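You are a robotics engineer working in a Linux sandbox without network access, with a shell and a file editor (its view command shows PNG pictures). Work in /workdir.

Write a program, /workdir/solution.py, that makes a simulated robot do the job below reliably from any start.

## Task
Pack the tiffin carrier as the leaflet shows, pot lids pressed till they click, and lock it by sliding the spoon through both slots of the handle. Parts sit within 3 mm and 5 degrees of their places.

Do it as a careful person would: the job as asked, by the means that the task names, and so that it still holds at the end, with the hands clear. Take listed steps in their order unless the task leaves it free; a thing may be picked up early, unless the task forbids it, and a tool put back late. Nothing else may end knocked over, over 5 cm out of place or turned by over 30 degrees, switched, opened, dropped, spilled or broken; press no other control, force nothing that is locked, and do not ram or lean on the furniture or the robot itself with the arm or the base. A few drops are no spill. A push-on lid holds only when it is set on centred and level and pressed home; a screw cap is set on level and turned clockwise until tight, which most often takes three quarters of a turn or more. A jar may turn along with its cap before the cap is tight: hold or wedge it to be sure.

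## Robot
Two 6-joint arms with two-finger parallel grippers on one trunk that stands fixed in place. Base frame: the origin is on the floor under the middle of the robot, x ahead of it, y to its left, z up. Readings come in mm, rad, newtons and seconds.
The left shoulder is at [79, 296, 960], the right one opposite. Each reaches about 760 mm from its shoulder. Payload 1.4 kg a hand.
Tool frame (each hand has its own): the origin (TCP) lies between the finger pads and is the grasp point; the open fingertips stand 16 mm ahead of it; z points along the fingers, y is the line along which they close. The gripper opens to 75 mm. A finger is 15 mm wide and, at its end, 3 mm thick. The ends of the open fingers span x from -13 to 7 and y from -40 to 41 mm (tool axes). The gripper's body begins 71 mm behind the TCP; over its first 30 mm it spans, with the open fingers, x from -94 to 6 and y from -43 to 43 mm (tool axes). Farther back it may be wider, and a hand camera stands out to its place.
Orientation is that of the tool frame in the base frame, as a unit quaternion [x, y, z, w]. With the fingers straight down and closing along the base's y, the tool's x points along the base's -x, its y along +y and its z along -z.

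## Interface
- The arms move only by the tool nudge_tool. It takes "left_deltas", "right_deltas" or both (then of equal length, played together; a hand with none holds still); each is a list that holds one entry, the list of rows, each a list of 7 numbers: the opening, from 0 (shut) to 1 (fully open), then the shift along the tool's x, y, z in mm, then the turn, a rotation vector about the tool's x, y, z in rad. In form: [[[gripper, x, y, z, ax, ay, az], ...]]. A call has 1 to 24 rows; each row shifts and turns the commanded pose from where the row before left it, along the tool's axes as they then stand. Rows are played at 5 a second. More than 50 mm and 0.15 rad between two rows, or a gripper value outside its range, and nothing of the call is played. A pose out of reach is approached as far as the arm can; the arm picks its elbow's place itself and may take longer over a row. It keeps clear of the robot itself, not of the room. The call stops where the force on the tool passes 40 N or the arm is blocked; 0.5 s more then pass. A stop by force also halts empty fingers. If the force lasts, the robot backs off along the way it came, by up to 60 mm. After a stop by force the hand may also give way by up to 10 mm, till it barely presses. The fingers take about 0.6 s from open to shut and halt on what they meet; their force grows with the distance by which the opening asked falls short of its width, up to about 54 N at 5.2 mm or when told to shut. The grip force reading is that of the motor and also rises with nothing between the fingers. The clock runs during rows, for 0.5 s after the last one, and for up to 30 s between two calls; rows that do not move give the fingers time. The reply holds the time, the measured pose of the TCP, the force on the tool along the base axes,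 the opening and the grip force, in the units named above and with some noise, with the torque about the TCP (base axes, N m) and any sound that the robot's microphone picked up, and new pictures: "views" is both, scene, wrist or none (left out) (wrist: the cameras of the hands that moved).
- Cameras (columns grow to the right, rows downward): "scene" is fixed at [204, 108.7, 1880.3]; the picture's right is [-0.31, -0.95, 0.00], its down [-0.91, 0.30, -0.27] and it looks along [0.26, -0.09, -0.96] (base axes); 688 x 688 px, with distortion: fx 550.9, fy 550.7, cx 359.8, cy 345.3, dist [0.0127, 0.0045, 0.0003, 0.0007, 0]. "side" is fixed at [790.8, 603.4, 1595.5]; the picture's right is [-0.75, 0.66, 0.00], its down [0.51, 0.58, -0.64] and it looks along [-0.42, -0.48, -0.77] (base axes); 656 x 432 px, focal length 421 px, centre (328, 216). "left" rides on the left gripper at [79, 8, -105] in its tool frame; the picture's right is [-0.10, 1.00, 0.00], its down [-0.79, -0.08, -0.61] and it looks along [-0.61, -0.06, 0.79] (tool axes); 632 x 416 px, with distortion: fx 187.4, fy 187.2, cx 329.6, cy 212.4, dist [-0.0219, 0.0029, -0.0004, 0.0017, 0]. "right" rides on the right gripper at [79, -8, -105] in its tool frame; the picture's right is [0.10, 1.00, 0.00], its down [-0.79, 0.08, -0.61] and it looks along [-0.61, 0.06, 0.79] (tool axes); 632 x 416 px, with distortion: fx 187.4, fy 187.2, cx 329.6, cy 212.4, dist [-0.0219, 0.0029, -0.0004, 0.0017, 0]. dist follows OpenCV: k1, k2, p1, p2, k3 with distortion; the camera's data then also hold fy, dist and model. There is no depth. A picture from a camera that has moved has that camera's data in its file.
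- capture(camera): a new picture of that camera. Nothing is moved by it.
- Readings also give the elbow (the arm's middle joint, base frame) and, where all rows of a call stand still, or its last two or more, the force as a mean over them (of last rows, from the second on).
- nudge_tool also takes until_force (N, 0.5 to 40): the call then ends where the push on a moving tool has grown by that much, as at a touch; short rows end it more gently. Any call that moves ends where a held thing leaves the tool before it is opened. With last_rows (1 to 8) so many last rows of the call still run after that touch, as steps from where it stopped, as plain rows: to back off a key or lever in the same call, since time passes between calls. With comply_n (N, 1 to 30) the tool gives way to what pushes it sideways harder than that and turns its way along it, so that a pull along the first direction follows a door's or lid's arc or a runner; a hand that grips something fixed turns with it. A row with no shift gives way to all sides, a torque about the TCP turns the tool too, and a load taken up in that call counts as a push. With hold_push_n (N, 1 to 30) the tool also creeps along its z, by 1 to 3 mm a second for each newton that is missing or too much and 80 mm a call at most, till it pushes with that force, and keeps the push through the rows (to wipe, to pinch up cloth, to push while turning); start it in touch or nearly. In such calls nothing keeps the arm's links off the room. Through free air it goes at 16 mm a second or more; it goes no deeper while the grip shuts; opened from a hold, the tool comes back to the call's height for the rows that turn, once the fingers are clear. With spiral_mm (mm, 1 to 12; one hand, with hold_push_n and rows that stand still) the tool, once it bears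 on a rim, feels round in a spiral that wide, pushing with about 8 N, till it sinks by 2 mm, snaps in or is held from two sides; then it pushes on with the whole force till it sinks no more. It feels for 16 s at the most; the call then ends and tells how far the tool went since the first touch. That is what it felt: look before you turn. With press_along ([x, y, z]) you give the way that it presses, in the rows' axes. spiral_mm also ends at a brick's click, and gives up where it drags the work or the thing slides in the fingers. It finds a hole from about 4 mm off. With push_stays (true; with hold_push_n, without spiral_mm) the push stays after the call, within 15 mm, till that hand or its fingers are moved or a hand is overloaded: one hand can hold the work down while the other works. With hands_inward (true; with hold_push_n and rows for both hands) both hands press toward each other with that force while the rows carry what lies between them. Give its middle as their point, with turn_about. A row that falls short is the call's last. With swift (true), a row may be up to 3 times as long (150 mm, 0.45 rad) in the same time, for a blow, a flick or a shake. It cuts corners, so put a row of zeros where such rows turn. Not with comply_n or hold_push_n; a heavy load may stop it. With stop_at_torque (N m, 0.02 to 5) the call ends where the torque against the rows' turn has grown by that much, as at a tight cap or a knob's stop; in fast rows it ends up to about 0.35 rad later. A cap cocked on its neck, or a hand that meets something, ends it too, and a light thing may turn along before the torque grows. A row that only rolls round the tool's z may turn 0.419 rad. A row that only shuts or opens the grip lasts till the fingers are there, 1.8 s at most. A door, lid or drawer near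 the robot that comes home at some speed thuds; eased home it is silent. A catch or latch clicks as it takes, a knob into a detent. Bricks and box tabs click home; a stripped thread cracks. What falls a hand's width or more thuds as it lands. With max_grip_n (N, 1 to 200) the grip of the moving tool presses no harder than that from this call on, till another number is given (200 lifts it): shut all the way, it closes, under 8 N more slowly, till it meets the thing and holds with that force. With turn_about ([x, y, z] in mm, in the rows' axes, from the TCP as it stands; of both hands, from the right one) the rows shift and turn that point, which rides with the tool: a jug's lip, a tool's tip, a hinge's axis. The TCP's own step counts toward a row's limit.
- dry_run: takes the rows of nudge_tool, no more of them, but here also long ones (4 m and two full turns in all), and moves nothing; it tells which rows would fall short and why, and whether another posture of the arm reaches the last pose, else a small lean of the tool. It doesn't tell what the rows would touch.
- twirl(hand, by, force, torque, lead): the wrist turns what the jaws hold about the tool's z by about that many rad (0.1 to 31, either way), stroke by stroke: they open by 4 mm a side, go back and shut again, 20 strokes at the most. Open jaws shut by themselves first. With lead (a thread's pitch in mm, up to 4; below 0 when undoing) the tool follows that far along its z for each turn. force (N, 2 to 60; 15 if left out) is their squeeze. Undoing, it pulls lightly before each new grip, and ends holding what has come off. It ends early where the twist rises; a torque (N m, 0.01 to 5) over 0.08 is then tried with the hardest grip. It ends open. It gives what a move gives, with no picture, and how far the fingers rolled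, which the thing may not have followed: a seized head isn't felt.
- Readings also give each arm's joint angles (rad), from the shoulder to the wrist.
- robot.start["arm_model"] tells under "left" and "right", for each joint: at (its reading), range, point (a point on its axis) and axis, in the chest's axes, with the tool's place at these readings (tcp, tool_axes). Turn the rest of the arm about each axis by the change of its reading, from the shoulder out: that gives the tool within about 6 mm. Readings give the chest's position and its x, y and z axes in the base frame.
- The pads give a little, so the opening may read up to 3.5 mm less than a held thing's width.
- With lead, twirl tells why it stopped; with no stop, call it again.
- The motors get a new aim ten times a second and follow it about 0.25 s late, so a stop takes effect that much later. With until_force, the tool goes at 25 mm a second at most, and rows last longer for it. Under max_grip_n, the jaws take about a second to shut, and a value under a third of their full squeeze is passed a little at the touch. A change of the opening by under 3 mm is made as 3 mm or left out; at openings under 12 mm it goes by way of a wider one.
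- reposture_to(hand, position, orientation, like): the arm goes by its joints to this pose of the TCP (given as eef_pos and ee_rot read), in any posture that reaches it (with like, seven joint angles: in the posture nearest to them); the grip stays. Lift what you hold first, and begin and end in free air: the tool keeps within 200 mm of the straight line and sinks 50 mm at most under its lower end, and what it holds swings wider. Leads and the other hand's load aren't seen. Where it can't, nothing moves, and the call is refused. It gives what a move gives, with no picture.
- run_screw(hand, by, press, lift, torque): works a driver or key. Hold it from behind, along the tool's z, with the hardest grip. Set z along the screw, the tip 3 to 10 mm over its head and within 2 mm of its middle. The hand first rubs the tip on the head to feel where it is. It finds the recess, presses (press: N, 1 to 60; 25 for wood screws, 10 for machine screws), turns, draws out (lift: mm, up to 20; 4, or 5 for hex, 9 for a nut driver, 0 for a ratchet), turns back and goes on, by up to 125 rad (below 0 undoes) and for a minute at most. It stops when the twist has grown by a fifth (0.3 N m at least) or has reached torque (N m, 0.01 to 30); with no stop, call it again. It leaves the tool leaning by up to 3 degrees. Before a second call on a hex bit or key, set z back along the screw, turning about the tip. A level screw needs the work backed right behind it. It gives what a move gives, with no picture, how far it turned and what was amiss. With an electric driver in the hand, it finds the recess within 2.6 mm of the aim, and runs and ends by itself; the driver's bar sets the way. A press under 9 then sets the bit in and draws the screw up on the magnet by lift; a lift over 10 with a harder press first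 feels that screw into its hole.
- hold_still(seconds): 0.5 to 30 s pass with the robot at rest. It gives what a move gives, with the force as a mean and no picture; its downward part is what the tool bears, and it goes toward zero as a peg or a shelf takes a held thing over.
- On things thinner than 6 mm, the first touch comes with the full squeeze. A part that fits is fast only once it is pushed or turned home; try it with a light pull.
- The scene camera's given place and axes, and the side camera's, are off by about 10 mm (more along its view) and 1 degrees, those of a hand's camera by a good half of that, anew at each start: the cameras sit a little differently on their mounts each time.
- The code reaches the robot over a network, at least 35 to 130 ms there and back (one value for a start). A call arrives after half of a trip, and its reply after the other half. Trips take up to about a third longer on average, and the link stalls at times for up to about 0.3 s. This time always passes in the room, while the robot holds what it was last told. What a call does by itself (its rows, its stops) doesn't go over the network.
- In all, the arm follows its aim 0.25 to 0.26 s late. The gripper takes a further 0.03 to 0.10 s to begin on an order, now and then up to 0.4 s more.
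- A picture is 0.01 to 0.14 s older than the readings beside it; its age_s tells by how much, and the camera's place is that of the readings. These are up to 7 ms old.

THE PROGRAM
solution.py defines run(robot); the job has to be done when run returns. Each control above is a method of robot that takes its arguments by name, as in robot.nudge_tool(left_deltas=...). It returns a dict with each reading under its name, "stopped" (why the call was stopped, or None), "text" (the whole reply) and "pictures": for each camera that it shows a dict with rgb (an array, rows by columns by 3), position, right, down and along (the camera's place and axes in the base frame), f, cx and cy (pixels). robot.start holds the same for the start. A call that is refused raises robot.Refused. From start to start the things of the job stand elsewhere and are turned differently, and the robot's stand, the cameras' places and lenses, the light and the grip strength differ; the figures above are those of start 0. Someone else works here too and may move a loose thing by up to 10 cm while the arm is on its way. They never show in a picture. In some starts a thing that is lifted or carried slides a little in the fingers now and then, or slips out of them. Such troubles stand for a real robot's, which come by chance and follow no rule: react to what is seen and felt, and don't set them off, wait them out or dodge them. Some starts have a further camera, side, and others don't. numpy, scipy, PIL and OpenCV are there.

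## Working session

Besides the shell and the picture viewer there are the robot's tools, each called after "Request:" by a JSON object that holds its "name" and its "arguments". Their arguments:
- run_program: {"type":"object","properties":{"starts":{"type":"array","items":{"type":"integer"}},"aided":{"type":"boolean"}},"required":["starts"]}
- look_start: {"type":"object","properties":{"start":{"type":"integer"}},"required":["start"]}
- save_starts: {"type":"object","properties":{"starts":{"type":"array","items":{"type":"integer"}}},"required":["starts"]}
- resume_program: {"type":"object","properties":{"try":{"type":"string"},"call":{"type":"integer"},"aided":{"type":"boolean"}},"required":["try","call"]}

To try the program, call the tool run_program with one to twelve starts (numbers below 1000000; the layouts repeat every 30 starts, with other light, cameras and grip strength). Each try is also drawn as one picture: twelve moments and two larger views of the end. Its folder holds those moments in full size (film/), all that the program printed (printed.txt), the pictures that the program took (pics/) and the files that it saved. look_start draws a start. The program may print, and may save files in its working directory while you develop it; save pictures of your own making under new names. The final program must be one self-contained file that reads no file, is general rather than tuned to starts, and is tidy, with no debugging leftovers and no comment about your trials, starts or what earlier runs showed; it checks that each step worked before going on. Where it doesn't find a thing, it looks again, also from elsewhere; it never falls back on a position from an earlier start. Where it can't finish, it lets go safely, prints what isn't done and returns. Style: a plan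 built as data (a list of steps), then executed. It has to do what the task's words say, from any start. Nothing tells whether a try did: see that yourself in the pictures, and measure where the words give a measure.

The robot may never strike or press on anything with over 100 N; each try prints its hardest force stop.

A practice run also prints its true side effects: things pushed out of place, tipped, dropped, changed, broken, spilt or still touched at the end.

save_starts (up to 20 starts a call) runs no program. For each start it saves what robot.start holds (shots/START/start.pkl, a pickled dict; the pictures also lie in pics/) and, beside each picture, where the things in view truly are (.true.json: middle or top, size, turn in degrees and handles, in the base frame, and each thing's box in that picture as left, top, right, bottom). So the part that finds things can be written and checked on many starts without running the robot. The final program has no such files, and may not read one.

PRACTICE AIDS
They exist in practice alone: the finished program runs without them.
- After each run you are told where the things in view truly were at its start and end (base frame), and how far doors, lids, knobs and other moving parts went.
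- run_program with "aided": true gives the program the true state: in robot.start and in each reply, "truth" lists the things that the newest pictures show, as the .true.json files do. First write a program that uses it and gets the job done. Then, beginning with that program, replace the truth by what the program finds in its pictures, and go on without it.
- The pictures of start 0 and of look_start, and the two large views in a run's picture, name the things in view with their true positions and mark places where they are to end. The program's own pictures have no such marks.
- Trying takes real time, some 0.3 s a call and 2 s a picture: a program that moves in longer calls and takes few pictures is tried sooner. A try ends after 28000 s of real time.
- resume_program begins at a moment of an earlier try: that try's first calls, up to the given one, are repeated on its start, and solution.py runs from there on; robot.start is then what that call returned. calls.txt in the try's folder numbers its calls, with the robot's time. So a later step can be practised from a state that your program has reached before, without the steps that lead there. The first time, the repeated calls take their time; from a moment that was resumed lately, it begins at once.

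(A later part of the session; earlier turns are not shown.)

```bash
cd /workdir; cat src/s9*.py
```

```text
# ---------------------------------------------------------------- how each part is handled

@dataclass
class Handling:
    """The tool's poses on a part to choose from, and the part's width between the pads.

    The fingers shut as far as `shut` or `force` lets them, and the part may then lie `unsure` mm off. They are `spare`
    wider than the part as they come and `release` wider as they leave. Where they don't fit in beside it, they let
    it go from the least of the `drops` that gives them room, and it follows a slanting pad for `skid` mm as it falls.
    It sits right if it leans by less than `lean` degrees.
    """
    grips: np.ndarray
    width: float
    shut: float = 0.0
    force: float = 200.0
    unsure: float = 0.6
    spare: float = 12.0
    release: float = 4.0
    drops: tuple = (0,)
    skid: float = 0.0
    lift: float = 55.0
    lean: float = 5.0


def grips(places, holds, rolls=(0,)):
    return np.array([place @ turn(X, roll) @ hold for place, hold, roll in product(places, holds, rolls)])


def both_ways(places):
    return [place @ way for place in places for way in HALF_TURNS]


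ACROSS = turn(Z, 90)
TIN_RIMS = both_ways([way @ shift(0, 64, TIN_HEIGHT) for way in headings(10) if abs(way[1, 1]) < 0.9])
TIN = Handling(grips(TIN_RIMS, [pinch(20, pitch) for pitch in range(10, 61, 10)]), 3, spare=20, release=12, lean=2.6)
LADDOO = Handling(grips([shift(z=17.3)], [nip(1.5, 12, pitch) for pitch in range(0, 51, 5)], range(-10, 11, 5)),
                  37, shut=34, force=3, unsure=1.6, drops=(16, 20, 24, 29))
HANDLING = {
    "frame": Handling(grips(both_ways([shift(0, 69, STRAP_TOP - 11)]), [nip(-2, 3, pitch) for pitch in range(10, 61, 10)]),
                      2.8, spare=22, release=16, lift=12),
    "red tin": TIN, "green tin": TIN, "yellow tin": TIN, "orange laddoo": LADDOO, "white laddoo": LADDOO,
    "pot": Handling(grips([shift(z=35)], [pinch(10, pitch) for pitch in range(0, 56, 5)]),
                    40, shut=37, force=15, release=3, drops=(0, 4)),
    "pot lid": Handling(grips([shift(z=11)], [pinch(7, pitch) for pitch in range(0, 56, 5)]), 45.5, release=3),
    "divider": Handling(grips(both_ways([turn(Z, 45) @ shift(x, 0, 36) for x in range(24, 36, 2)]),
                              [pinch(16, pitch) for pitch in (20, 30, 40, 45, 50)]), 2.6, spare=20, release=10),
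    "roll": Handling(grips([shift(0, y, 10.3) @ ACROSS for y in (-12, 0, 12)], [nip(2.5, 13, pitch) for pitch in range(0, 51, 10)],
                           range(-20, 21, 10)), 21, shut=18.6, spare=11, drops=(0, 4, 8, 12, 16), skid=8),
    "carrier lid": Handling(grips([shift(z=24)], [pinch(8, pitch) for pitch in range(10, 51, 5)]),
                            28.4, force=40, spare=16, release=10, lean=2.6),
    "handle": Handling(grips([shift(z=70.3) @ ACROSS], [nip(-2, 6, pitch) for pitch in range(0, 51, 10)], range(-75, 76, 15)),
                       17, release=10),
    "spoon": Handling(grips([shift(0, -88.2, 2.5) @ ACROSS], [nip(-2, 6, pitch) for pitch in range(20, 51, 5)]), 34, release=10),
}


# ---------------------------------------------------------------- the plan

@dataclass(eq=False)
class Step:
    """An action of the job on a part. Its place is given in the frame of its base, or in the world if it has none.

    The part comes by way of the `entry` offsets from that place, with a look at each. One that `clicks` is pressed home.
    """
    action: str
    name: str
    base: str = None
    place: np.ndarray = None
    entry: tuple = ()
    clicks: bool = False


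def from_above(*heights):
    return tuple((0, 0, height) for height in heights + (0,))


def between_the_straps(height, *lower):
    return ((-80, 0, height),) + from_above(height, *lower)


PLAN = [
    Step("draw_near", "frame", entry=from_above(12)),
    Step("pack", "red tin", "frame", shift(z=FRAME_FLOOR), between_the_straps(172, 150, 12)),
    Step("clear_away", "handle", entry=from_above(55, 12)),
    *[Step("pack", "pot", "red tin", pose(seat[:3, 3]), from_above(65, 22, 8)) for seat in SEATS[::-1]],
    *[Step("pack", "pot lid", "red tin", pose(seat[:3, 3] + 28 * Z), from_above(38, 22, 11), clicks=True) for seat in SEATS[::-1]],
    Step("lay_flat", "carrier lid", entry=from_above(55, 12)),
    Step("pack", "green tin", "frame", shift(z=FRAME_FLOOR + TIN_PITCH), between_the_straps(122, 100, 12)),
    Step("pack", "divider", "green tin", shift(z=TIN_FLOOR), from_above(65, 40, 12)),
    *[Step("pack", "orange laddoo", "green tin", shift(0, y, TIN_FLOOR), from_above(65, 35)) for y in (35, -35)],
    *[Step("pack", "white laddoo", "green tin", shift(x, 0, TIN_FLOOR), from_above(65, 35)) for x in (35, -35)],
    Step("pack", "yellow tin", "frame", shift(z=FRAME_FLOOR + 2 * TIN_PITCH), between_the_straps(72, 50, 12)),
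    *[Step("pack", "roll", "yellow tin", shift(x, 0, TIN_FLOOR), from_above(65, 28)) for x in (34, 0, -34)],
    Step("pack", "carrier lid", "yellow tin", shift(z=TIN_PITCH), between_the_straps(14)),
    Step("pack", "handle", "frame", shift(z=169.5), from_above(60, 45, 28)),
    Step("pack", "spoon", "frame", shift(0, -16.3, 181.6), tuple((0, -y, 0) for y in (200, 184, 174, 160, 100, 50, 36, 20, 0))),
]


# ---------------------------------------------------------------- the job

@dataclass
class Way:
    """Which arm takes which part from where with what grip. The turns are those that leave the part as it is."""
    cost: float
    arm: Arm
    part: Body
    origin: np.ndarray
    grip: np.ndarray
    put_turn: np.ndarray
    drop: float


class Job:
    """Carries out the steps of the plan."""

    ATTEMPTS = 5
    HOVER = 55.0
    GIVE = 8.0
    EASY = 12.0
    WORTH_A_MOVE = 6.0

    def __init__(self, robot):
        self.world = World(robot)
        self.frame = self.world["frame"]
        self.lost, self.packed, self.homes, self.frame_home = list(self.world.bodies), [], {}, None
        self.way, self.trail = None, []
        self.random = np.random.default_rng(0)

    # -------- choosing

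    def goal(self, step):
        """Where a step's part belongs. A base that is alike from both sides is taken as it faces the robot."""
        if step.base is None:
            return step.place
        base = self.world[step.base]
        return min(base.pose @ base.shape.turns, key=lambda frame: abs(yaw_of(frame))) @ step.place

    def candidates(self, step):
        """The parts that a step may use; one that lies amiss in the carrier comes first."""
        parts = [body for body in self.world.bodies if body.name == step.name and body not in self.packed]
        return [part for part in parts if part.parent is not None] or parts

    def choose(self, step, whim=0.0):
        """The easiest way to do a step. With some whim, a way that is nearly as easy may be taken."""
        world, handling, parts, ways = self.world, HANDLING[step.name], self.candidates(step), []
        turns, goal = parts[0].shape.turns, self.goal(step)
        offsets = np.array(step.entry, float) @ goal[:3, :3].T
        offsets = np.concatenate([between(pose(b), pose(a), 35, 1)[:, :3, 3] for a, b in zip(offsets, offsets[1:])])
        for arm in world.arms:
            picks = []
            for part in parts:
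                tools = part.pose @ turns[:, None] @ handling.grips
                paths = [tools, drawn_back(tools, 25), drawn_back(tools, self.HOVER), moved(tools, handling.lift * Z)]
                picks.append(strain(arm, np.stack(paths, 2), handling.width + handling.spare, world.solids(), 4))
            for drop in handling.drops if np.isfinite(picks).any() else ():
                tools = goal @ turns[:, None] @ handling.grips
                low = moved(tools, (drop - 4 * step.clicks) * Z)
                paths = [low, drawn_back(low, 30)] + [moved(tools, np.maximum(offset, (-np.inf, -np.inf, drop))) for offset in offsets]
                puts = strain(arm, np.stack(paths, 2), handling.width + handling.release, world.solids(parts[0]), 2)
                puts += 0.5 * drop + whim * self.random.random(puts.shape[1])
                for part, pick in zip(parts, picks):
                    k = np.argmin(pick.min(0) + puts.min(0))
                    ways.append(Way(pick[:, k].min() + puts[:, k].min(), arm, part, part.pose @ turns[pick[:, k].argmin()],
                                    handling.grips[k], turns[puts[:, k].argmin()], drop))
        way = min(ways, key=lambda way: way.cost, default=None)
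        if way is None or not np.isfinite(way.cost):
            raise Setback(f"the {step.name} is out of reach")
        return way

    def rehearse(self, step, place, limit=np.inf):
        """By how much the later steps would be harder than easy if a step left its part at a place. Gives up at a limit."""
        world, packed = self.world, list(self.packed)
        before = [(body, body.parent, body.local) for body in world.bodies]
        spare_place, world[step.name].local, total = self.spare_place(), place, 0.0
        for later in PLAN[PLAN.index(step) + 1:]:
            if later.action == "clear_away":
                world[later.name].local = spare_place
            elif later.action == "pack" and total < limit:
                try:
                    way = self.choose(later)
                    part, cost = way.part, way.cost - 0.5 * way.drop
                except Setback:
                    part, cost = self.candidates(later)[0], 100.0
                total += max(0.0, cost - self.EASY)
                part.parent = world[later.base]
                part.local = inverse(part.parent.pose) @ self.goal(later)
                self.packed.append(part)
        for body, parent, local in before:
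            body.parent, body.local = parent, local
        self.packed = packed
        return total

    def spare_place(self):
        """The place on the table that the first tin leaves free."""
        tin = self.world["red tin"]
        return pose(self.homes.get(tin, tin.pose)[:3, 3])

    # -------- moving and looking

    def travel(self, arm, goal):
        """Moves by a clear way: briskly where there is room, else in corrected steps."""
        corners = []
        for corner, clear in route(arm, goal, self.world.solids(arm.load)) + [(None, 0)]:
            if clear > 10:
                corners.append(corner)
                continue
            if corners:
                arm.go(corners)
                corners = []
            if corner is not None and not arm.creep(corner, 3, leg=40 + 8 * max(clear, 0)):
                raise Setback(f"something is in the way of the {arm.side} hand")

    def park(self, arm):
        if apart(arm.pose, arm.parking())[0] > 60:
            self.travel(arm, arm.parking())

    def watch(self, arm, *bodies):
        """Looks closely at things, any of which may have shifted a little. What fits badly is sought more widely.

        Other things that have plainly left their places are noted as lost.
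        """
        world, picture = self.world, self.world.take_picture(arm)

        def seek(things, factor):
            for body in things:
                body.may_have_moved(factor)
            if things:
                world.sight(picture, arm)

        def worse_than(least, things):
            return [body for body in things if world.fit(body) < least]

        seek(bodies, 1)
        gone = [body for body in worse_than(0.2, bodies) if body.parent is None or body is arm.load and body.seen > 120]
        missing = [body for body in world.bodies if body.is_missing() and body not in (*bodies, *self.lost)]
        seek(worse_than(0.3, bodies) + missing, 3)
        self.lost += [body for body in missing if body.is_missing()]
        for factor in 8, 2:
            seek(worse_than(0.3, gone), factor)
        for body in worse_than(0.25, gone):
            raise Setback(f"the {body.name} is not where it was", worse_than(0.25, gone))

    def around(self, step):
        """The things that a step's part goes into."""
        return [body for body in self.world.bodies if step.base and self.world[step.base].rides_on(body)]

    # -------- taking and putting

    def take(self, way, step):
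        arm, part, handling = way.arm, way.part, HANDLING[step.name]
        leans = tilt_of(way.origin) > 3
        part.settle(part.parent, way.origin, doubt(2, 2, 2, 2) if leans or part.parent else doubt(2, 0.3, 0.3, 2))
        self.travel(arm, drawn_back(part.pose @ way.grip, self.HOVER))
        arm.open_to(handling.width + handling.spare)
        self.watch(arm, part)
        if self.lost:
            raise Setback(f"the {self.lost[0].name} has been moved")
        self.trail = [drawn_back(part.pose @ way.grip, self.HOVER)]
        if apart(arm.pose, self.trail[0])[0] > 4:
            arm.creep(self.trail[0], 2.5)
            self.watch(arm, part)
        if not arm.creep(part.pose @ way.grip, 1.2, leg=30, give=self.GIVE):
            raise Setback(f"the fingers came down on the {part.name}", [part])
        arm.grip(handling.shut, handling.force)
        if not arm.holds(handling.width):
            raise Setback(f"the fingers missed the {part.name}", [part])
        if part.parent is None:
            self.homes[part], exits = part.pose, [handling.lift * Z]
        else:
            exits = np.array(step.entry[-2::-1]) @ self.goal(step)[:3, :3].T
        off_centre = (inverse(arm.pose) @ part.pose @ way.grip)[1, 3]
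        part.settle(arm.hand, moved(part.pose, -off_centre * arm.pose[:3, 1]), doubt(handling.unsure, handling.unsure, 1, 1))
        arm.load, arm.sounds, arm.passed, self.trail = part, [], [], []
        for target in [moved(arm.pose, offset) for offset in exits]:
            arm.creep(target, 6, leg=60)
        self.watch(arm, part)

    def holding_at(self, way, step, offset):
        """The tool's pose when it holds the part at an offset from its place.

        A push-on lid is aimed a little short, since the soft wrist yields forward when it bears on the rim.
        """
        if apart(way.part.local, inverse(way.grip))[1] > (5 if step.clicks else 12):
            raise Setback(f"the {step.name} has turned in the fingers")
        offset = np.maximum(offset, (-np.inf, -np.inf, way.drop))
        tool = self.goal(step) @ pose(offset) @ way.put_turn @ inverse(way.part.local)
        skid = (drawn_back(tool, min(way.drop, HANDLING[step.name].skid)) - tool)[:3, 3]
        return moved(tool, (skid - 1.3 * step.clicks * tool[:3, 2]) * [1, 1, 0])

    def advance(self, way, step, start, end):
        """Brings the held part from one offset to the next. Where it catches, it tries again a little aside."""
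        arm, is_last = way.arm, not any(end)
        across = (X, Y) if start[1] == end[1] else (X, Z)
        self.trail.append(arm.pose)
        for aside in [0 * X] + [size * axis for axis in across[::-1] for size in (1.5, -1.5)]:
            if aside.any():
                arm.creep(self.trail[-1], 3)
                self.watch(arm, way.part, *self.around(step))
                arm.creep(self.holding_at(way, step, start + aside), 1.0)
            if arm.creep(self.holding_at(way, step, end + aside), 1.5 if is_last and not way.drop else 1.0, give=self.GIVE):
                if not is_last:
                    return self.watch(arm, way.part, *self.around(step))
                if not step.clicks or arm.press_down():
                    return None
        raise Setback(f"the {step.name} does not go in")

    def release(self, way, base):
        arm, part, handling = way.arm, way.part, HANDLING[way.part.name]
        if base is None or way.drop:
            floor = shift(z=TABLE_HEIGHT) if base is None else base.pose @ shift(z=TIN_FLOOR)
            above = inverse(floor) @ part.pose
            part.settle(base, floor @ shift(*above[:2, 3]) @ turn(Z, yaw_of(above)), doubt(2, 0.3, 0.3, 2))
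        else:
            part.settle(base, part.pose, doubt(1.5, 1.5, 1.5, 1.5))
        arm.load, self.trail = None, []
        arm.open_to(max(handling.width, arm.gap + 1) + handling.release)
        arm.creep(drawn_back(arm.pose, 30), 6)

    def put(self, way, step):
        arm, part = way.arm, way.part
        self.travel(arm, self.holding_at(way, step, step.entry[0]))
        part.may_have_moved(2)
        self.watch(arm, part, *self.around(step))
        if arm.error(self.holding_at(way, step, step.entry[0])) > 2.5:
            arm.creep(self.holding_at(way, step, step.entry[0]), 2)
        for start, end in zip(step.entry, step.entry[1:]):
            self.advance(way, step, start, end)
        self.release(way, step.base and self.world[step.base])
        self.watch(arm, part, *self.around(step))

    def move(self, step, whim):
        """Takes a part to its place and leaves it there."""
        self.way = way = self.choose(step, whim)
        for arm in self.world.arms:
            if arm is not way.arm:
                self.park(arm)
        self.take(way, step)
        self.put(way, step)

    def misfit(self, part, step):
        """How many mm a part is off its place, and by how many degrees it leans and is turned."""
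        misses = [to_vector(inverse(self.goal(step) @ way) @ part.pose) * part.shape.shown for way in part.shape.turns]
        miss = min(misses, key=lambda miss: np.linalg.norm(miss[3:]))
        return np.linalg.norm(miss[:3] * [1, 1, 0.7]), np.degrees(np.hypot(*miss[3:5])), np.degrees(abs(miss[5]))

    # -------- the actions

    def is_vacant(self, place, body):
        """Whether a tin could stand at a place if the body were away."""
        disc = carry(place, np.r_[ring(70, 8, 36), ring(35, 8)])
        return all(solid.distance(disc).min() > 12 for solid in self.world.solids(body))

    def move_if_easier(self, step, places, whim):
        """Moves a part to the best of some places if the later steps are then clearly easier."""
        part = self.world[step.name]
        best, least = None, self.rehearse(step, part.pose) - self.WORTH_A_MOVE
        for place in places:
            if least > (0 if best is None else 3) and self.is_vacant(place, part):
                total = self.rehearse(step, place, least)
                best, least = (place, total) if total < least else (best, least)
        if best is not None:
            self.move(replace(step, place=best), whim)

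    def draw_near(self, step, whim):
        """Brings the empty frame better within reach, by less than 5 cm from where it was found."""
        home = min(self.frame_home @ HALF_TURNS, key=lambda frame: abs(yaw_of(frame)))
        shifts = [np.maximum(41 * turn(Z, angle)[:3, 0], (-35, -41, 0)) for angle in (180, 215, 145, 250, 110)]
        self.move_if_easier(step, [moved(home, offset) @ turn(Z, -16) for offset in shifts], whim)

    def clear_away(self, step, whim):
        """Takes the handle from in front of the frame if it would hinder the hands there."""
        self.move_if_easier(step, [self.spare_place()], whim)

    def lay_flat(self, step, whim):
        """A lid that leans on a tin is laid down beside it, so that it doesn't fall when the tin is lifted."""
        lid = self.world[step.name]
        if tilt_of(lid.pose) > 5:
            downhill, below = unit(lid.pose[:3, 2] * [1, 1, 0]), pose((*lid.pose[:2, 3], TABLE_HEIGHT))
            places = [moved(below, far * turn(Z, angle)[:3, :3] @ downhill) for far in (35, 50) for angle in (0, 30, -30, 60, -60)]
            place = next((place for place in places if self.is_vacant(place, lid)), self.spare_place())
            self.move(replace(step, place=place), whim)

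    def pack(self, step, whim):
        self.move(step, whim)
        distance, lean, twist = self.misfit(self.way.part, step)
        if (distance > 4 or lean > HANDLING[step.name].lean or twist > 5) and not (self.way.drop or step.clicks):
            raise Setback(f"the {step.name} is {distance:.1f} mm and {max(lean, twist):.1f} degrees off its place")
        self.packed.append(self.way.part)

    # -------- after a setback

    def free_hand(self):
        """Takes the working hand back out the way it came, and puts back what it still holds."""
        way, trail, self.way, self.trail = self.way, self.trail, None, []
        if way is None:
            return
        arm, part, handling = way.arm, way.part, HANDLING[way.part.name]
        if arm.load and not arm.holds(handling.width):
            part.settle(None, shift(), np.zeros(6))
            arm.load = None
            self.lost.append(part)
        if not arm.load and arm.opening < handling.width:
            arm.open_to(handling.width + handling.release)
        for target in trail[::-1]:
            arm.creep(target, 3)
        if arm.load:
            self.way = way
            self.put_back(way)
            self.way = None

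    def put_back(self, way):
        """Sets the held part down at its home: level if the arm can, else with the hand as it took it."""
        arm, part, lift = way.arm, way.part, HANDLING[way.part.name].lift * Z
        tools = self.homes[part] @ part.shape.turns @ np.array([inverse(part.local), way.grip])[:, None]
        costs = strain(arm, np.stack([tools, moved(tools, lift)], 2), arm.gap + 8, self.world.solids(part), 4) + [[0], [3]]
        tool = tools.reshape(-1, 4, 4)[costs.argmin()]
        self.travel(arm, moved(tool, lift))
        arm.creep(tool, 2, leg=15, give=self.GIVE)
        self.release(replace(way, drop=0), None)
        self.lost.append(part)

    def find_lost(self):
        for arm in self.world.arms:
            self.park(arm)
        self.world.survey([body for body in self.world.bodies if body in self.lost and body.parent is None])
        self.lost = []
        if self.frame_home is None:
            self.frame_home = self.frame.pose

    def do(self, step):
        """Does one step, and begins it anew after a setback."""
        for attempt in range(self.ATTEMPTS):
            try:
                self.free_hand()
                if self.lost:
                    self.find_lost()
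                getattr(self, step.action)(step, whim=2.0 * attempt)
                self.way = None
                return True
            except Setback as setback:
                print(f"{step.name}: {setback}")
                self.lost += setback.lost
        return False

    def set_down(self):
        """Lowers what a hand could not put back till it rests on something, and lets go of it."""
        for arm in self.world.arms:
            if arm.load:
                arm.creep(moved(arm.pose, (TABLE_HEIGHT - arm.load.pose[2, 3]) * Z), 2, leg=15, give=self.GIVE)
                arm.load = None
                arm.open_to(arm.gap + 12)
                arm.creep(drawn_back(arm.pose, 30), 6)

    def finish(self):
        """Lets go of whatever is held and takes the hands away."""
        for action in self.free_hand, self.set_down, *[partial(self.park, arm) for arm in self.world.arms]:
            try:
                action()
            except Setback as setback:
                print(setback)


def run(robot):
    job, steps = Job(robot), list(PLAN)
    while steps and job.do(steps[0]):
        steps.pop(0)
    job.finish()
    left = [step.name for step in steps if step.action == "pack"]
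    print("Not done: " + ", ".join(left) if left else "The carrier is packed and locked.")
```

```bash
cd /workdir; cat src/s7*.py src/s8*.py
```

```text
# ---------------------------------------------------------------- the arms

class Setback(Exception):
    """A step did not go as planned. `lost` are the things that are not where they were taken to be."""

    def __init__(self, reason, lost=()):
        super().__init__(reason)
        self.lost = list(lost)


class Arm:
    """Moves one hand to true poses, making up for the arm's known errors and for its friction."""

    WIDEST, NEAR = 75.0, 3.5
    PLAY = doubt(0.6, 0.6, 0.15, 0.15)
    MOUNT = np.r_[3.3, 3.3, 8, np.radians([0.37] * 3)]

    def __init__(self, robot, belief, side):
        start = robot.start
        self.robot, self.belief, self.side, self.sign = robot, belief, side, 1 if side == "left" else -1
        self.linkage = Linkage(start["arm_model"][side], np.array(start["chest position"]))
        self.command, self.bias = self.reading_in(start), np.zeros(6)
        self.flange = Flange(belief, self.linkage, self.command)
        self.hand = Node(belief, self.flange, np.eye(4), self.PLAY)
        mount = inverse(self.command) @ Picture(start["pictures"][side]).pose
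        self.camera = Node(belief, self.hand, mount, self.MOUNT)
        self.fingers = Body(belief, "fingers", Shape(), self.hand)
        self.gap, self.opening = start[side + "_finger_gap"], self.WIDEST
        self.force, self.squeeze, self.load, self.sounds, self.passed = np.zeros(3), 0.0, None, [], []

    @property
    def pose(self):
        return self.hand.pose

    def reading_in(self, reply):
        return pose(reply[self.side + "_eef_pos"], Rotation.from_quat(reply[self.side + "_ee_rot"]).as_matrix())

    def read(self, reply):
        reading = self.reading_in(reply)
        distance, angle = apart(self.flange.reading, reading)
        keep = np.exp(-distance / 150 - angle / 30)
        self.hand.local = from_vector(keep * to_vector(self.hand.local))
        self.belief.loosen(self.hand, np.diag(self.PLAY) * np.sqrt(1 - keep ** 2), keep)
        self.flange.read(reading)
        self.gap, self.squeeze = reply[self.side + "_finger_gap"], reply[self.side + "_finger_force"]
        self.force = np.array(reply[self.side + "_wrist_force"], float)
        if reply.get("heard"):
            self.sounds.append(str(reply["heard"]))

    def room(self, targets):
        """How many degrees true poses of the tool leave to the arm's limits."""
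        return self.linkage.room(targets @ inverse(self.flange.offset(self.linkage.error_modes(targets))))

    def aim(self, target):
        """The command that brings the tool to a true pose."""
        reading = self.flange.reading_for(target @ inverse(self.hand.local))
        return moved(reading, self.bias[:3]) @ from_vector(np.r_[0, 0, 0, self.bias[3:]])

    def miss(self, target):
        """What the tool lacks to a true pose: a shift in the world's axes and a turn in its own."""
        return np.r_[target[:3, 3] - self.pose[:3, 3], to_vector(inverse(self.pose) @ target)[3:]]

    def play(self, commands, **options):
        """Runs through commanded poses. A stop by the robot is a setback."""
        for first in range(0, len(commands), 24):
            poses = [self.command, *commands[first:first + 24]]
            rows = [[self.opening / self.WIDEST, *to_vector(inverse(a) @ b).tolist()] for a, b in zip(poses, poses[1:])]
            reply = self.robot.nudge_tool(**{self.side + "_deltas": [rows]}, **options)
            self.command = poses[-1]
            self.read(reply)
            short = [key for key in reply if "out of reach" in key]
            if reply["stopped"] or short:
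                self.command = self.flange.reading
                raise Setback(f"the {self.side} arm was stopped: {reply['stopped'] or short[0]}")

    def slide(self, command):
        self.play(between(self.command, command, 14, 4))

    def go(self, corners):
        """Moves through free air along straight lines, with a rest at each corner."""
        commands, start, step = [], self.pose, 32 if self.load else 45
        for corner in corners:
            for target in between(start, corner, step, step / 5.6):
                previous = commands[-1] if commands else self.command
                commands += list(between(previous, self.aim(target), 49, 8.4))
            commands, start = commands + commands[-1:], corner
        self.passed += corners
        self.play(commands[:-1])
        self.bias += 0.5 * self.miss(corners[-1])

    def error(self, target, way=0 * Z):
        """How far the fingers and their load are from a pose; a miss along the way counts half."""
        points = np.r_[ring(25, 0), carry(self.load.local, self.load.shape.points[::8])] if self.load else ring(25, 0)
        misses = carry(target, points) - carry(self.pose, points)
        return np.sqrt(np.mean(dot(misses, misses) - 0.75 * (misses @ way) ** 2))

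    def is_blocked(self, way):
        return (self.command - self.flange.reading)[:3, 3] @ way > 4 and -self.force @ way > 7

    def creep(self, target, tolerance, leg=50, give=np.inf):
        """Moves straight to a pose and corrects what friction leaves. Tells whether it got there.

        It eases off where the force rises, or where something holds the hand back by more than `give`.
        """
        way = unit(self.miss(target)[:3]) * (np.linalg.norm(self.miss(target)[:3]) > 3)
        points, bias = list(between(self.pose, target, leg, 20)), self.bias.copy()
        self.passed.append(target)
        for k, point in enumerate(points + [target] * 3):
            self.slide(self.aim(point))
            if self.is_blocked(way) or np.linalg.norm((self.bias - bias + self.miss(point))[:3]) > give:
                error, self.bias = self.error(target), bias
                self.slide(self.aim(self.pose))
                return error < self.NEAR
            self.bias += 0.7 * self.miss(point)
            if k >= len(points) - 1 and self.error(target, way) < tolerance:
                return True
        return self.error(target) < self.NEAR

    def press_down(self):
        """Presses straight down, harder each time till something clicks, and eases off. Tells whether it clicked."""
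        def clicked():
            return any(word in sound for sound in self.sounds for word in ("snap", "click"))

        start = self.command
        for force in range(0, 36, 5):
            if clicked() or self.force[2] > 28:
                break
            self.slide(self.linkage.exerting(moved(start, -5 * Z), -force * Z))
        self.slide(start)
        return clicked()

    def open_to(self, gap):
        self.opening = float(min(gap, self.WIDEST))
        self.play([self.command], max_grip_n=200)

    def grip(self, opening, force):
        """Shuts the fingers on a thing, as far as an opening or a force. A call that ends early is made again."""
        self.opening = opening
        try:
            self.play([self.command] * 2, max_grip_n=force)
        except Setback:
            self.play([self.command] * 2)

    def holds(self, width):
        return self.squeeze > 1 and self.gap > 0.5 and abs(self.gap - width + 1) < 4

    def hulls(self):
        """The convex pieces of the gripper that its camera sees."""
        pieces = [cuts[k:k + 2].reshape(-1, 3) for cuts in finger_cuts(self.gap) for k in range(len(cuts) - 1)]
        return [carry(self.pose, corners) for corners in pieces + [PALM, MOTOR]]

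    def viewpoint(self, place, farthest):
        """A pose above all things from which the camera sees a place on the table."""
        way = (place - self.linkage.base)[:2]
        distance = np.clip(np.linalg.norm(way) - 80, 220, farthest)
        heading = np.degrees(np.arctan2(way[1], way[0]))
        return pose((*(self.linkage.base[:2] + distance * unit(way)), TABLE_HEIGHT + 250)) @ pointing(heading, distance / 10 - 20)

    def parking(self):
        return self.viewpoint(self.linkage.base + [80, 200 * self.sign, 0], 220)


# ---------------------------------------------------------------- the table and what stands on it

TABLE_HEIGHT = 759.0
WITHIN_REACH = (200, -660), (780, 660)

# The things, in the order in which they are sought, and how many there are of each.
THINGS = [("leaflet", leaflet_shape(), 1), ("pot lid", pot_lid_shape(), 3), ("spoon", spoon_shape(), 1),
          ("carrier lid", lid_shape(), 1), ("red tin", tin_shape("red"), 1), ("green tin", tin_shape("green"), 1),
          ("yellow tin", tin_shape("yellow"), 1), ("frame", frame_shape(), 1),
          ("pot", pot_shape(), 3), ("white laddoo", laddoo_shape("white"), 2), ("roll", roll_shape(), 3),
          ("orange laddoo", laddoo_shape("orange"), 2), ("handle", handle_shape(), 1), ("divider", divider_shape(), 1)]


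class World:
    """All that the program knows of the things, the hands and the cameras."""

    def __init__(self, robot):
        self.robot, self.belief = robot, Belief()
        self.arms = [Arm(robot, self.belief, side) for side in ("left", "right")]
        self.bodies = [Body(self.belief, name, shape) for name, shape, count in THINGS for _ in range(count)]
        self.scene = Node(self.belief, None, Picture(robot.start["pictures"]["scene"]).pose,
                          np.r_[10, 10, 20, np.radians([1, 1, 1])])

    def __getitem__(self, name):
        return next(body for body in self.bodies if body.name == name)

    def solids(self, without=None):
        return [solid for body in self.bodies if not body.rides_on(without) for solid in body.solids()]

    def fit(self, body):
        """How well the last picture showed a body, with what rides on it, where it is taken to be."""
        riders = [other for other in self.bodies if other.rides_on(body)]
        return sum(other.seen * other.support for other in riders) / max(sum(other.seen for other in riders), 40)

    def take_picture(self, arm=None):
        name = arm.side if arm else "scene"
        picture = Picture(self.robot.capture(camera=name)["pictures"][name])
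        picture.pose = (arm.camera if arm else self.scene).pose
        picture.block_out(arm.hulls() if arm else [])
        return picture

    def sight(self, picture, arm=None):
        """Corrects all estimates by a picture of an arm's camera, or of the scene camera."""
        if arm is None:
            return Sighting(self.belief, picture, self.scene, self.bodies).run([self.bodies])
        arm.fingers.own_shape = gripper_shape(arm.gap, arm.sign)
        standing = [body for body in self.bodies if body is not arm.load]
        return Sighting(self.belief, picture, arm.camera, self.bodies, arm.fingers).run([[arm.fingers], standing])

    def look(self, arm):
        picture = self.take_picture(arm)
        self.sight(picture, arm)
        return picture

    def locate(self, sought, pictures):
        """Puts things where the pictures show them best on the table, clear of all the others."""
        search = Search(pictures, *WITHIN_REACH, TABLE_HEIGHT)
        known = [body for body in self.bodies if body not in sought and body.parent is None]

        def is_free(places):
            solids = [solid for other in self.bodies if any(map(other.rides_on, known)) for solid in other.solids()]
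            raised = places + 10 * Z
            free = np.any([p.shows(raised) & ~hidden_by(solids, p.pose[:3, 3], raised) for p in pictures], axis=0)
            for other in known:
                local = carry(inverse(other.pose), places)
                free &= np.hypot(local[:, 0], local[:, 1]) > other.shape.radius + body.shape.radius
                free &= (local[:, 0] < 100) | (other.name != "leaflet")
            return free

        for body in sorted(sought, key=self.bodies.index):
            frame = search.best(body.shape, is_free)
            if frame is None:
                raise Setback(f"the {body.name} is nowhere to be seen", sought)
            body.settle(None, frame, doubt(4, 0.3, 0.3, 4) if tilt_of(frame) < 1 else doubt(4, 4, 6, 0))
            known.append(body)

    def tell_tins_apart(self, tins, pictures):
        """The tins differ in the colour of their bands."""
        solids = self.solids()

        def votes(colour, tin):
            spots = carry(tin.pose, TIN_BAND)
            return sum(picture.likeness(colour, picture.project(spots))
                       @ (picture.shows(spots) & ~hidden_by(solids, picture.pose[:3, 3], spots)) for picture in pictures)

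        order = max(permutations(tins), key=lambda order: sum(votes(a.name.split()[0], b) for a, b in zip(tins, order)))
        for tin, frame in zip(tins, [tin.pose for tin in order]):
            tin.local = frame

    def find_heading(self, body, pictures):
        """Turns a nearly round body to where its lugs, rings or straps show best."""
        def fit(frame, picture):
            eye = carry(inverse(frame), picture.pose[:3, 3])
            points, spans = body.shape.outline(eye)
            shown = picture.shows(carry(frame, points)) & ~hidden_by(body.shape.solids, eye, points)
            pixels, ahead = (picture.project(carry(frame, p[shown])) for p in (points, points + spans))
            tangents = ahead - pixels
            return picture.edge_score(pixels, tangents[:, ::-1] * [1, -1], 1) @ np.minimum(np.linalg.norm(tangents, axis=1), 4)

        turns = headings(3, 360 / len(body.shape.turns))
        best = max(turns, key=lambda way: sum(fit(body.pose @ way, picture) for picture in pictures))
        if abs(yaw_of(best)) > 4:
            body.settle(body.parent, body.pose @ best, doubt(2, 0.3, 0.3, 2))
        return abs(yaw_of(best))

    def glance(self, arm, place, farthest):
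        """A parked hand goes out to look at a place, and comes back."""
        arm.go([arm.viewpoint(place, farthest)])
        picture = self.look(arm)
        arm.go([arm.parking()])
        return picture

    def survey(self, sought):
        """With the arms parked, finds things in the scene's picture and has the hands' cameras bear that out."""
        pictures, doubtful = [self.take_picture()], sought
        laden = {body.parent for body in self.bodies}
        for farthest in (300, 470, 400, 470, 350) if sought else ():
            for body in laden.intersection(doubtful):
                body.loosen(doubt(15, 0.3, 0.3, 8))
            self.locate([body for body in doubtful if body not in laden], pictures)
            self.sight(pictures[0])
            for arm in self.arms:
                own = [body.pose[:3, 3] for body in doubtful if arm.sign * body.pose[1, 3] >= 0]
                if own:
                    pictures.append(self.glance(arm, np.mean(own, 0) if farthest == 300 else own[0], farthest))
                    doubtful = [body for body in doubtful if not body.shows_well()]
            if not doubtful:
                break
        self.tell_tins_apart([body for body in sought if body.name.endswith("tin")], pictures)
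        for body in sought:
            if body.name.endswith(("tin", "frame")) and body not in laden:
                self.find_heading(body, pictures)


# ---------------------------------------------------------------- planning

AMPLE = 25.0


def clearance(arm, tools, gap, solids, load=None):
    """For a stack of the tool's poses, how far the arm and its load stay from solids and from the table."""
    own = gripper_balls(gap) if load is None else np.r_[gripper_balls(gap), load]
    wrist = arm.linkage.balls(tools)
    points = np.concatenate([carry(tools, own[:, :3]), wrist[..., :3]], 1).reshape(-1, 3).astype(np.float32)
    radii = np.tile(np.r_[own[:, 3], wrist[0, :, 3]], len(tools)).astype(np.float32)
    x, y, z = np.ascontiguousarray(points.T)
    least = np.minimum(2 * (z - radii - TABLE_HEIGHT) + 2, AMPLE)
    lowest = (z - radii).min()
    for solid in solids:
        centre, half = solid.bounds
        if centre[2] + half[2] + AMPLE < lowest:
            continue
        near = np.flatnonzero(np.abs(y - np.float32(centre[1])) - radii < half[1] + AMPLE)
        for column, k in (z, 2), (x, 0):
            near = near[np.abs(column[near] - centre[k]) - radii[near] < half[k] + AMPLE]
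        if len(near):
            least[near] = np.minimum(least[near], solid.distance(points[near]) - radii[near])
    return least.reshape(len(tools), -1).min(1)


def drawn_back(tools, distance):
    """The tool, moved up as steeply as it can while its pads slide along what lies between them."""
    across = tools[..., :3, 1]
    return moved(tools, distance * unit(Z - across * across[..., 2:]))


def strain(arm, paths, gap, solids, wanted):
    """How near each path, a row of the tool's poses, comes to the arm's limits, to obstacles and to a level view."""
    flat = paths.reshape((-1,) + paths.shape[-3:])
    room = np.full(len(flat), -1.0)
    likely = np.flatnonzero(arm.linkage.room(flat[:, 0]) > -25)
    room[likely] = arm.room(flat[likely]).min(1)
    cost, reached = np.full(len(flat), np.inf), np.flatnonzero(room > 1.5)
    if len(reached):
        clear = clearance(arm, flat[reached].reshape(-1, 4, 4), gap, solids).reshape(len(reached), -1).min(1)
        slope = flat[reached, 0, 2, :3] @ unit(arm.camera.local[:3, 3])
        cost[reached] = 10 * np.exp(-room[reached] / 4) + 10 * np.exp(-np.maximum(clear, -4) / wanted) + 4 * np.exp(-10 * slope)
    return cost.reshape(paths.shape[:-3])


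def waypoints(arm, goal, count):
    """Poses through which a way may lead, and which of them the hand has passed before.

    The others lie beside each end, on arcs about the shoulder, and at random between the ends.
    """
    start, shoulder = arm.pose, pose(arm.linkage.base)
    random, nodes = np.random.default_rng(count), [start, goal]
    for frame in arm.passed[:-40:-1]:
        if all(sum(apart(frame, node)) > 8 for node in nodes):
            nodes.append(frame)
    known = len(nodes)
    sweep = np.diff([np.degrees(np.arctan2(*(end - shoulder)[1::-1, 3])) for end in (start, goal)])[0]
    for (end, sign), part in product(((start, 1), (goal, -1)), (1 / 3, 2 / 3, 1)):
        nodes.append(shoulder @ turn(Z, sign * part * sweep) @ inverse(shoulder) @ end)
    for end in start, goal:
        backward = unit(-end[:3, 2] * [1, 1, 0] + 0.3 * end[:3, 0] * [1, 1, 0])
        nodes += [moved(end, way * far + Z * up)
                  for way, far in ((X, 0), *product((-X, backward), (50, 110, 180))) for up in (0, 40, 100)][1:]
    for end in [start, goal] * count:
        place = start[:3, 3] + random.random() * (goal - start)[:3, 3] + random.uniform((-180, -60, 0), (20, 60, 130))
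        axes = turn(Z, random.uniform(-100, 100)) @ end if arm.load else pointing(*random.uniform((-60, 10), (60, 40)))
        nodes.append(pose(place, axes[:3, :3]))
        step = random.random() * random.uniform((-170, -80, -10, -50), (20, 80, 90, 50))
        nodes.append(pose(end[:3, 3] + step[:3], (turn(Z, step[3]) @ end)[:3, :3]))
    return np.array(nodes), np.arange(len(nodes)) < known


def cheapest_legs(costs):
    """The cost and the legs of the cheapest path from node 0 to node 1."""
    total, previous = dijkstra(costs, indices=0, return_predecessors=True)
    legs = [(previous[1], 1)]
    while legs[0][0] > 0:
        legs.insert(0, (previous[legs[0][0]], legs[0][0]))
    return total[1], legs


def route(arm, goal, solids):
    """The corners of a clear way to a goal, each with the least clearance on the way to it. A load stays level.

    Legs are checked only as the cheapest path comes to use them; those that pass where one was blocked are tried later.
    """
    load = arm.load and np.concatenate([solid.placed(arm.load.local).balls() for solid in arm.load.shape.solids])
    for count in 25, 60, 100:
        nodes, known = waypoints(arm, goal, count)
        clear = clearance(arm, nodes, arm.gap, solids, load)
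        least = min(4, clear[0] - 1, clear[1] - 1)
        room = arm.room(nodes)
        nodes, tightest = nodes[known | (clear > least + 3) & (room > 3)], min(0.5, room[0] - 0.5)
        spans = nodes[None, :, :3, 3] - nodes[:, None, :3, 3]
        cosine = (np.einsum("aij,bij->ab", nodes[:, :3, :3], nodes[:, :3, :3]) - 1) / 2
        costs = np.linalg.norm(spans, axis=-1) + 60 * np.arccos(np.clip(cosine, -1, 1)) + 50
        suspect, margins, best, lowest = np.zeros_like(costs), np.full_like(costs, np.nan), None, np.inf
        for turn_number in range(8 * count):
            total, legs = cheapest_legs(costs + suspect * np.isnan(margins))
            if total >= 0.97 * lowest or best and turn_number > 80:
                break
            for a, b in [leg for leg in legs[::-1] if np.isnan(margins[leg])]:
                steps = between(nodes[a], nodes[b], 12, 4)
                room = arm.room(steps)
                clear = clearance(arm, steps, arm.gap, solids, load) if room.min() > tightest else room - 99
                margins[a, b] = clear.min()
                costs[a, b] += 150 * np.exp(-clear / 5).sum() if clear.min() > least else np.inf
                if clear.min() < 12:
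                    spot = steps[clear.argmin(), :3, 3] - nodes[:, None, :3, 3]
                    along = np.clip(dot(spot, spans) / (dot(spans, spans) + 1), 0, 1)
                    suspect += 40 * (np.linalg.norm(along[..., None] * spans - spot, axis=-1) < 35)
                if clear.min() <= least:
                    break
            if sum(costs[leg] for leg in legs) < lowest:
                best, lowest = [(nodes[b], margins[a, b]) for a, b in legs], sum(costs[leg] for leg in legs)
        if best:
            return best
    raise Setback(f"the {arm.side} arm finds no clear way")
```

```bash
cd /workdir; cat src/s5*.py src/s6*.py
```

```text
# ---------------------------------------------------------------- where things truly are

def doubt(across, up, tilt, yaw):
    """Standard deviations of a pose, from mm and degrees."""
    return np.r_[across, across, up, np.radians([tilt, tilt, yaw])]


class Belief:
    """The joint uncertainty of all estimated poses (a Kalman filter's covariance)."""

    def __init__(self):
        self.covariance = np.zeros((0, 0))
        self.nodes = []

    def enter(self, node, sizes):
        start = len(self.covariance)
        self.covariance = np.pad(self.covariance, (0, len(sizes)))
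        self.nodes.append(node)
        node.slot = slice(start, start + len(sizes))
        self.loosen(node, np.diag(sizes))

    def loosen(self, node, motions, keep=1.0):
        """Keeps that share of a node's error and adds a fresh one, made of the motions in a matrix's columns."""
        self.covariance[node.slot] *= keep
        self.covariance[:, node.slot] *= keep
        self.covariance[node.slot, node.slot] += motions @ motions.T

    def correct(self, change):
        for node in self.nodes:
            node.correct(change[node.slot])

    def jacobian(self, node):
        """How a node twists in the world with each of the estimated numbers."""
        result = np.zeros((6, len(self.covariance)))
        while node is not None:
            result[:, node.slot] = node.twists()
            node = node.parent
        return result


class Node:
    """A frame whose pose in its parent is estimated."""

    def __init__(self, belief, parent, local, sizes):
        self.parent, self.local = parent, local
        belief.enter(self, sizes)

    @property
    def pose(self):
        return self.local if self.parent is None else self.parent.pose @ self.local

    def twists(self):
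        return adjoint(self.pose)

    def correct(self, change):
        self.local = self.local @ from_vector(change)

    def rides_on(self, other):
        return self is other or (self.parent is not None and self.parent.rides_on(other))


class Flange(Node):
    """Where an arm's tool stands, going by its reading and by the errors learned of that arm."""

    def __init__(self, belief, linkage, reading):
        self.linkage, self.errors = linkage, np.zeros(len(linkage.ERROR_SIZES))
        super().__init__(belief, None, reading, linkage.ERROR_SIZES)
        self.read(reading)

    def read(self, reading):
        self.reading, self.modes = reading, self.linkage.error_modes(reading)
        self.correct(0)

    def offset(self, modes):
        centre = pose(self.linkage.wrist)
        return centre @ from_vector(modes @ self.errors) @ inverse(centre)

    def correct(self, change):
        self.errors = self.errors + change
        self.local = self.reading @ self.offset(self.modes)

    def twists(self):
        return adjoint(self.reading @ pose(self.linkage.wrist)) @ self.modes

    def reading_for(self, target):
        """The reading at which the tool truly stands at the target."""
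        reading = target @ inverse(self.offset(self.modes))
        for _ in range(2):
            reading = target @ inverse(self.offset(self.linkage.error_modes(reading)))
        return reading


class Body(Node):
    """A node with a shape. After a look, `seen` is the length of its edges in view, `support` how well they fit."""

    def __init__(self, belief, name, shape, parent=None):
        super().__init__(belief, parent, np.eye(4), np.zeros(6))
        self.belief, self.name, self.own_shape = belief, name, shape
        self.seen, self.support, self.colour = 0.0, 0.0, None

    @property
    def in_hand(self):
        return self.parent is not None and not isinstance(self.parent, Body)

    @property
    def shape(self):
        return self.own_shape.gripped if self.in_hand else self.own_shape

    def loosen(self, sizes, keep=1.0):
        self.belief.loosen(self, np.diag(sizes * self.shape.shown), keep)

    def may_have_moved(self, factor):
        """Allows for what can happen to the body between two looks, times a factor."""
        if self.parent is None:
            self.loosen(min(factor, max(3, self.shape.radius / 5)) * doubt(1.5, 0.1, 0.1, 1.5))
        elif not self.in_hand:
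            self.loosen(factor * doubt(0.3, 0.1, 0.1, 0.2))
        elif self.shape.globes:
            self.belief.loosen(self, factor * self.shape.slack * adjoint(inverse(self.local))[:, :3] * [0.7, 0.2, 0.7])
        else:
            in_the_jaws = adjoint(inverse(self.local)) * np.r_[1, 0.4, 1, np.radians([1, 2, 1])]
            self.belief.loosen(self, factor * self.shape.slack * self.shape.shown[:, None] * in_the_jaws)

    def settle(self, parent, frame, sizes):
        """Takes the body to be at that pose in the world, and to ride on the parent from now on."""
        self.parent, self.local = parent, frame if parent is None else inverse(parent.pose) @ frame
        self.loosen(sizes, keep=0)

    def shows_well(self):
        return self.seen > 40 and self.support > 0.28 and (self.colour is None or self.colour > 0.35)

    def is_missing(self):
        """Whether the last picture had a good view of a loose body's place and showed nothing of it there."""
        in_view = self.parent is None and self.shape.radius > 0 and self.seen > max(110, 4 * self.shape.radius)
        return in_view and self.support < 0.15 and (self.colour is None or self.colour < 0.3)

    def solids(self):
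        frame = self.pose
        return [solid.placed(frame) for solid in self.shape.solids]


class Sighting:
    """Brings the belief into line with the edges in one picture."""

    EDGE_WEIGHT = 0.35
    LEAST_SUPPORT = 0.22

    def __init__(self, belief, picture, camera, bodies, fingers=None):
        self.belief, self.picture, self.camera = belief, picture, camera
        self.bodies, self.fingers = bodies + [fingers] * (fingers is not None), fingers
        self.change = np.zeros(len(belief.covariance))
        self.random = np.random.default_rng(0)
        self.edges = {}

    def apply(self, change):
        self.belief.correct(change)
        self.change += change
        self.picture.pose = self.camera.pose

    def pick_edges(self):
        """Keeps, of each body, the edge points that the camera can see."""
        self.picture.pose = self.camera.pose
        eye = self.picture.pose[:3, 3]
        solids = [solid for body in self.bodies for solid in body.solids()]
        outlines = [body.shape.outline(carry(inverse(body.pose), eye)) for body in self.bodies]
        owner = np.concatenate([np.full(len(points), k) for k, (points, _) in enumerate(outlines)])
        points = np.concatenate([carry(body.pose, points) for body, (points, _) in zip(self.bodies, outlines)])
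        shown = self.picture.shows(points) | np.array([body is self.fingers for body in self.bodies])[owner]
        shown[shown] = ~hidden_by(solids, eye, points[shown])
        self.edges = {body: (points[shown[owner == k]], spans[shown[owner == k]])
                      for k, (body, (points, spans)) in enumerate(zip(self.bodies, outlines))
                      if shown[owner == k].sum() >= 6}
        return solids

    def linearise(self, body):
        """Pixels, normals and weights of a body's edge points, their flow, and the twist that drives it."""
        points, spans = self.edges[body]
        frame = body.pose
        points = carry(frame, points)
        flow = self.picture.flow(points)
        tangents = np.einsum("nij,nj->ni", flow[..., :3], spans @ frame[:3, :3].T)
        weights = np.minimum(np.linalg.norm(tangents, axis=1) / 3, 1)
        twist = self.belief.jacobian(body) - self.belief.jacobian(self.camera)
        return self.picture.project(points), unit(tangents[:, ::-1] * [1, -1]), weights, flow, twist

    def search(self, bodies, covariance):
        """Tries many poses of the bodies within their doubt and moves to the best. Returns the doubt left."""
        parts = [self.linearise(body) for body in bodies if body in self.edges]
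        if not parts:
            return covariance
        pixels, normals, weights = (np.concatenate([part[k] for part in parts]) for k in range(3))
        slopes = np.concatenate([flow @ twist for *_, flow, twist in parts])
        chosen = evenly(weights, 300)
        pixels, normals, slopes = pixels[chosen], normals[chosen], slopes[chosen]
        flat = slopes.reshape(2 * len(chosen), -1)
        values, vectors = np.linalg.eigh(covariance)
        root = vectors * np.sqrt(np.maximum(values, 0))
        _, sizes, ways = np.linalg.svd(flat @ root, full_matrices=False)
        modes, sizes = root @ ways[:6].T, sizes[:6] / np.sqrt(len(chosen)) + 1e-6
        if sizes[0] < 0.7:
            return covariance
        moves, best, width = (flat @ modes).T, np.zeros((1, 6)), np.full(6, 1.4)
        for sigma in [s for s in (8, 4, 2) if s < sizes[0]] + [1, 1]:
            tries = best[self.random.integers(len(best), size=1500)] + self.random.normal(size=(1500, 6)) * width
            tries[:len(best)], tries[-1] = best, 0
            scores = self.picture.edge_score(pixels + (tries @ moves).reshape(len(tries), -1, 2), normals, sigma)
            merit = scores.mean(1) - dot(tries, tries) * 0.15 / (weights.sum() + 10)
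            best, width = tries[np.argsort(-merit)[:20]], np.minimum(0.7, 0.5 * sigma / sizes)
        self.apply(modes @ best[0])
        return covariance - (modes * (sizes ** 2 / (sizes ** 2 + 0.1))) @ modes.T

    def refine(self, bodies, sigmas):
        """Draws the bodies' edges to the nearest ones in the picture. Returns the covariance after that."""
        prior = posterior = self.belief.covariance
        bodies = [body for body in bodies if body in self.edges]
        for sigma in sigmas if bodies else ():
            information, pull = np.zeros_like(prior), np.zeros(len(prior))
            for body in bodies:
                pixels, normals, weights, flow, twist = self.linearise(body)
                offsets, clear = self.picture.edges_across(pixels, normals, int(2.5 * sigma + 1))
                near = clear * np.exp(-0.5 * (offsets / sigma) ** 2)
                total = near.sum(1)
                trust = weights * np.minimum(total, 1) * total / (total + 0.15)
                body.seen, body.support = 3 * weights.sum(), trust.sum() / weights.sum()
                slopes = np.einsum("ni,nij->nj", normals, flow)
                trusted = slopes.T * trust * self.EDGE_WEIGHT
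                information += twist.T @ (trusted @ slopes) @ twist
                pull += twist.T @ (trusted @ (dot(near, offsets) / np.maximum(total, 1e-9)))
            posterior = np.linalg.solve(np.eye(len(prior)) + prior @ information, prior)
            self.apply(posterior @ (pull + information @ self.change) - self.change)
        return (posterior + posterior.T) / 2

    def judge_colours(self, solids):
        for body in self.bodies:
            spots = carry(body.pose, body.shape.spots)
            spots = spots[self.picture.shows(spots) & ~hidden_by(solids, self.picture.pose[:3, 3], spots)]
            enough = len(spots) >= 3 and body.shape.colour != "steel"
            body.colour = self.picture.likeness(body.shape.colour, self.picture.project(spots)).mean() if enough else None

    def run(self, groups):
        """Each group of bodies is first searched for as one. Bodies that don't fit are left as they were."""
        for body in self.bodies:
            body.seen = body.support = 0.0
        left = self.belief.covariance
        self.pick_edges()
        for group in groups:
            left = self.search(group, left)
        self.pick_edges()
        for body in sorted(self.edges, key=lambda body: -len(self.edges[body][0])):
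            left = self.search([body], left)
        self.refine(self.bodies, (1.3, 1.0))
        solids = self.pick_edges()
        self.refine(self.bodies, (0.9, 0.7, 0.7))
        self.judge_colours(solids)
        fitting = [body for body in self.edges if body.support > self.LEAST_SUPPORT]
        if fitting:
            self.belief.covariance = self.refine(fitting, (0.7, 0.7, 0.7))
        else:
            self.apply(-self.change.copy())


# ---------------------------------------------------------------- finding things on the table

class Search:
    """Scores a shape at every place and heading on a patch of the table, in several pictures at once."""

    CELL, LEVEL, BORDER = 3.0, 4.0, 75
    TANGENTS = np.r_[[turn(Z, k * 180 / DIRECTIONS)[:3, 0] for k in range(DIRECTIONS)], [Z]]

    def __init__(self, pictures, low, high, height):
        margin = self.BORDER * self.CELL
        xs, ys = (np.arange(low[k] - margin, high[k] + margin, self.CELL) for k in (0, 1))
        self.cells = np.stack(np.meshgrid(xs, ys, [height], indexing="ij"), -1)[:, :, 0].astype(np.float32)
        self.places = self.window(self.cells, (0, 0))
        self.pictures, self.found = pictures, {}

    def window(self, image, offset):
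        i, j = self.BORDER + np.clip(np.round(np.asarray(offset[:2]) / self.CELL).astype(int), -self.BORDER, self.BORDER)
        return image[i:i + image.shape[0] - 2 * self.BORDER, j:j + image.shape[1] - 2 * self.BORDER]

    def view(self, picture, level):
        """The cells' pixels at a height, their slopes along x, y and z, and how well the picture shows them."""
        pixels, above = (picture.project(self.cells + np.float32((level * self.LEVEL + z) * Z)).astype(np.float32) for z in (0, 1))
        slopes = np.stack([*np.gradient(pixels, self.CELL, axis=(0, 1)), above - pixels], -1)
        area = np.abs(slopes[..., 0, 0] * slopes[..., 1, 1] - slopes[..., 0, 1] * slopes[..., 1, 0])
        return picture, pixels, slopes, picture.sample(picture.free, pixels) * np.minimum(4 * area, 1)

    def layer(self, views, sought):
        """How clearly a colour, or an edge along one of TANGENTS, shows over each cell in the views of one height."""
        total = count = 0
        for picture, pixels, slopes, shown in views:
            if sought in COLOURS:
                value = picture.likeness(sought, pixels)
            else:
                tangents = sum(slopes[..., k] * float(part) for k, part in enumerate(self.TANGENTS[sought]) if part)
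                value = picture.edge_score(pixels, tangents[..., ::-1] * np.float32([1, -1]), 1.5)
            total, count = total + value * shown, count + shown
        return (total / (count + 1)).astype(np.float32)

    def marks(self, shape):
        """What is to show of a shape, by level and by colour or tangent: in which rest, where, and with what weight."""
        eye, marks = np.array([1, 2, 3000.0]), defaultdict(lambda: defaultdict(list))
        points, spans = shape.outline(eye)
        shown = np.flatnonzero(~hidden_by(shape.solids, eye, points))
        shown = shown[evenly(np.where(shown < shape.plain, 0.3, 1), min(len(shown), 90))]
        for k, rest in enumerate(shape.rests):
            ways = np.abs(unit(spans[shown]) @ rest[:3, :3].T @ self.TANGENTS.T)
            own = [(point, way.argmax(), 1 / len(shown)) for point, way in zip(carry(rest, points[shown]), ways) if way.max() > 0.92]
            for spots, weight in (shape.spots, 0.5), (shape.around, -0.4):
                own += [(spot, shape.colour, weight / len(spots)) for spot in carry(rest, spots)]
            for point, sought, weight in own:
                marks[round(point[2] / self.LEVEL)][sought].append((k, point, np.float32(weight)))
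        return marks

    def scores(self, shape):
        """For each place, the best score among the poses in which the shape may rest, and which pose has it."""
        scores = np.zeros((len(shape.rests),) + self.places.shape[:2], np.float32)
        for level, by_kind in self.marks(shape).items():
            views = [self.view(picture, level) for picture in self.pictures]
            for sought, marks in by_kind.items():
                layer = self.layer(views, sought)
                for k, point, weight in marks:
                    scores[k] += weight * self.window(layer, point)
        return scores.max(0), scores.argmax(0)

    def best(self, shape, is_free):
        """The likeliest pose of a shape among the places that are free, or None."""
        if shape not in self.found:
            self.found[shape] = self.scores(shape)
        scores, which = self.found[shape]
        order = np.argsort(-scores, axis=None)[:5000]
        places = self.places.reshape(-1, 3)[order].astype(float)
        free = is_free(places)
        return moved(shape.rests[which.flat[order[free.argmax()]]], places[free.argmax()]) if free.any() else None
```

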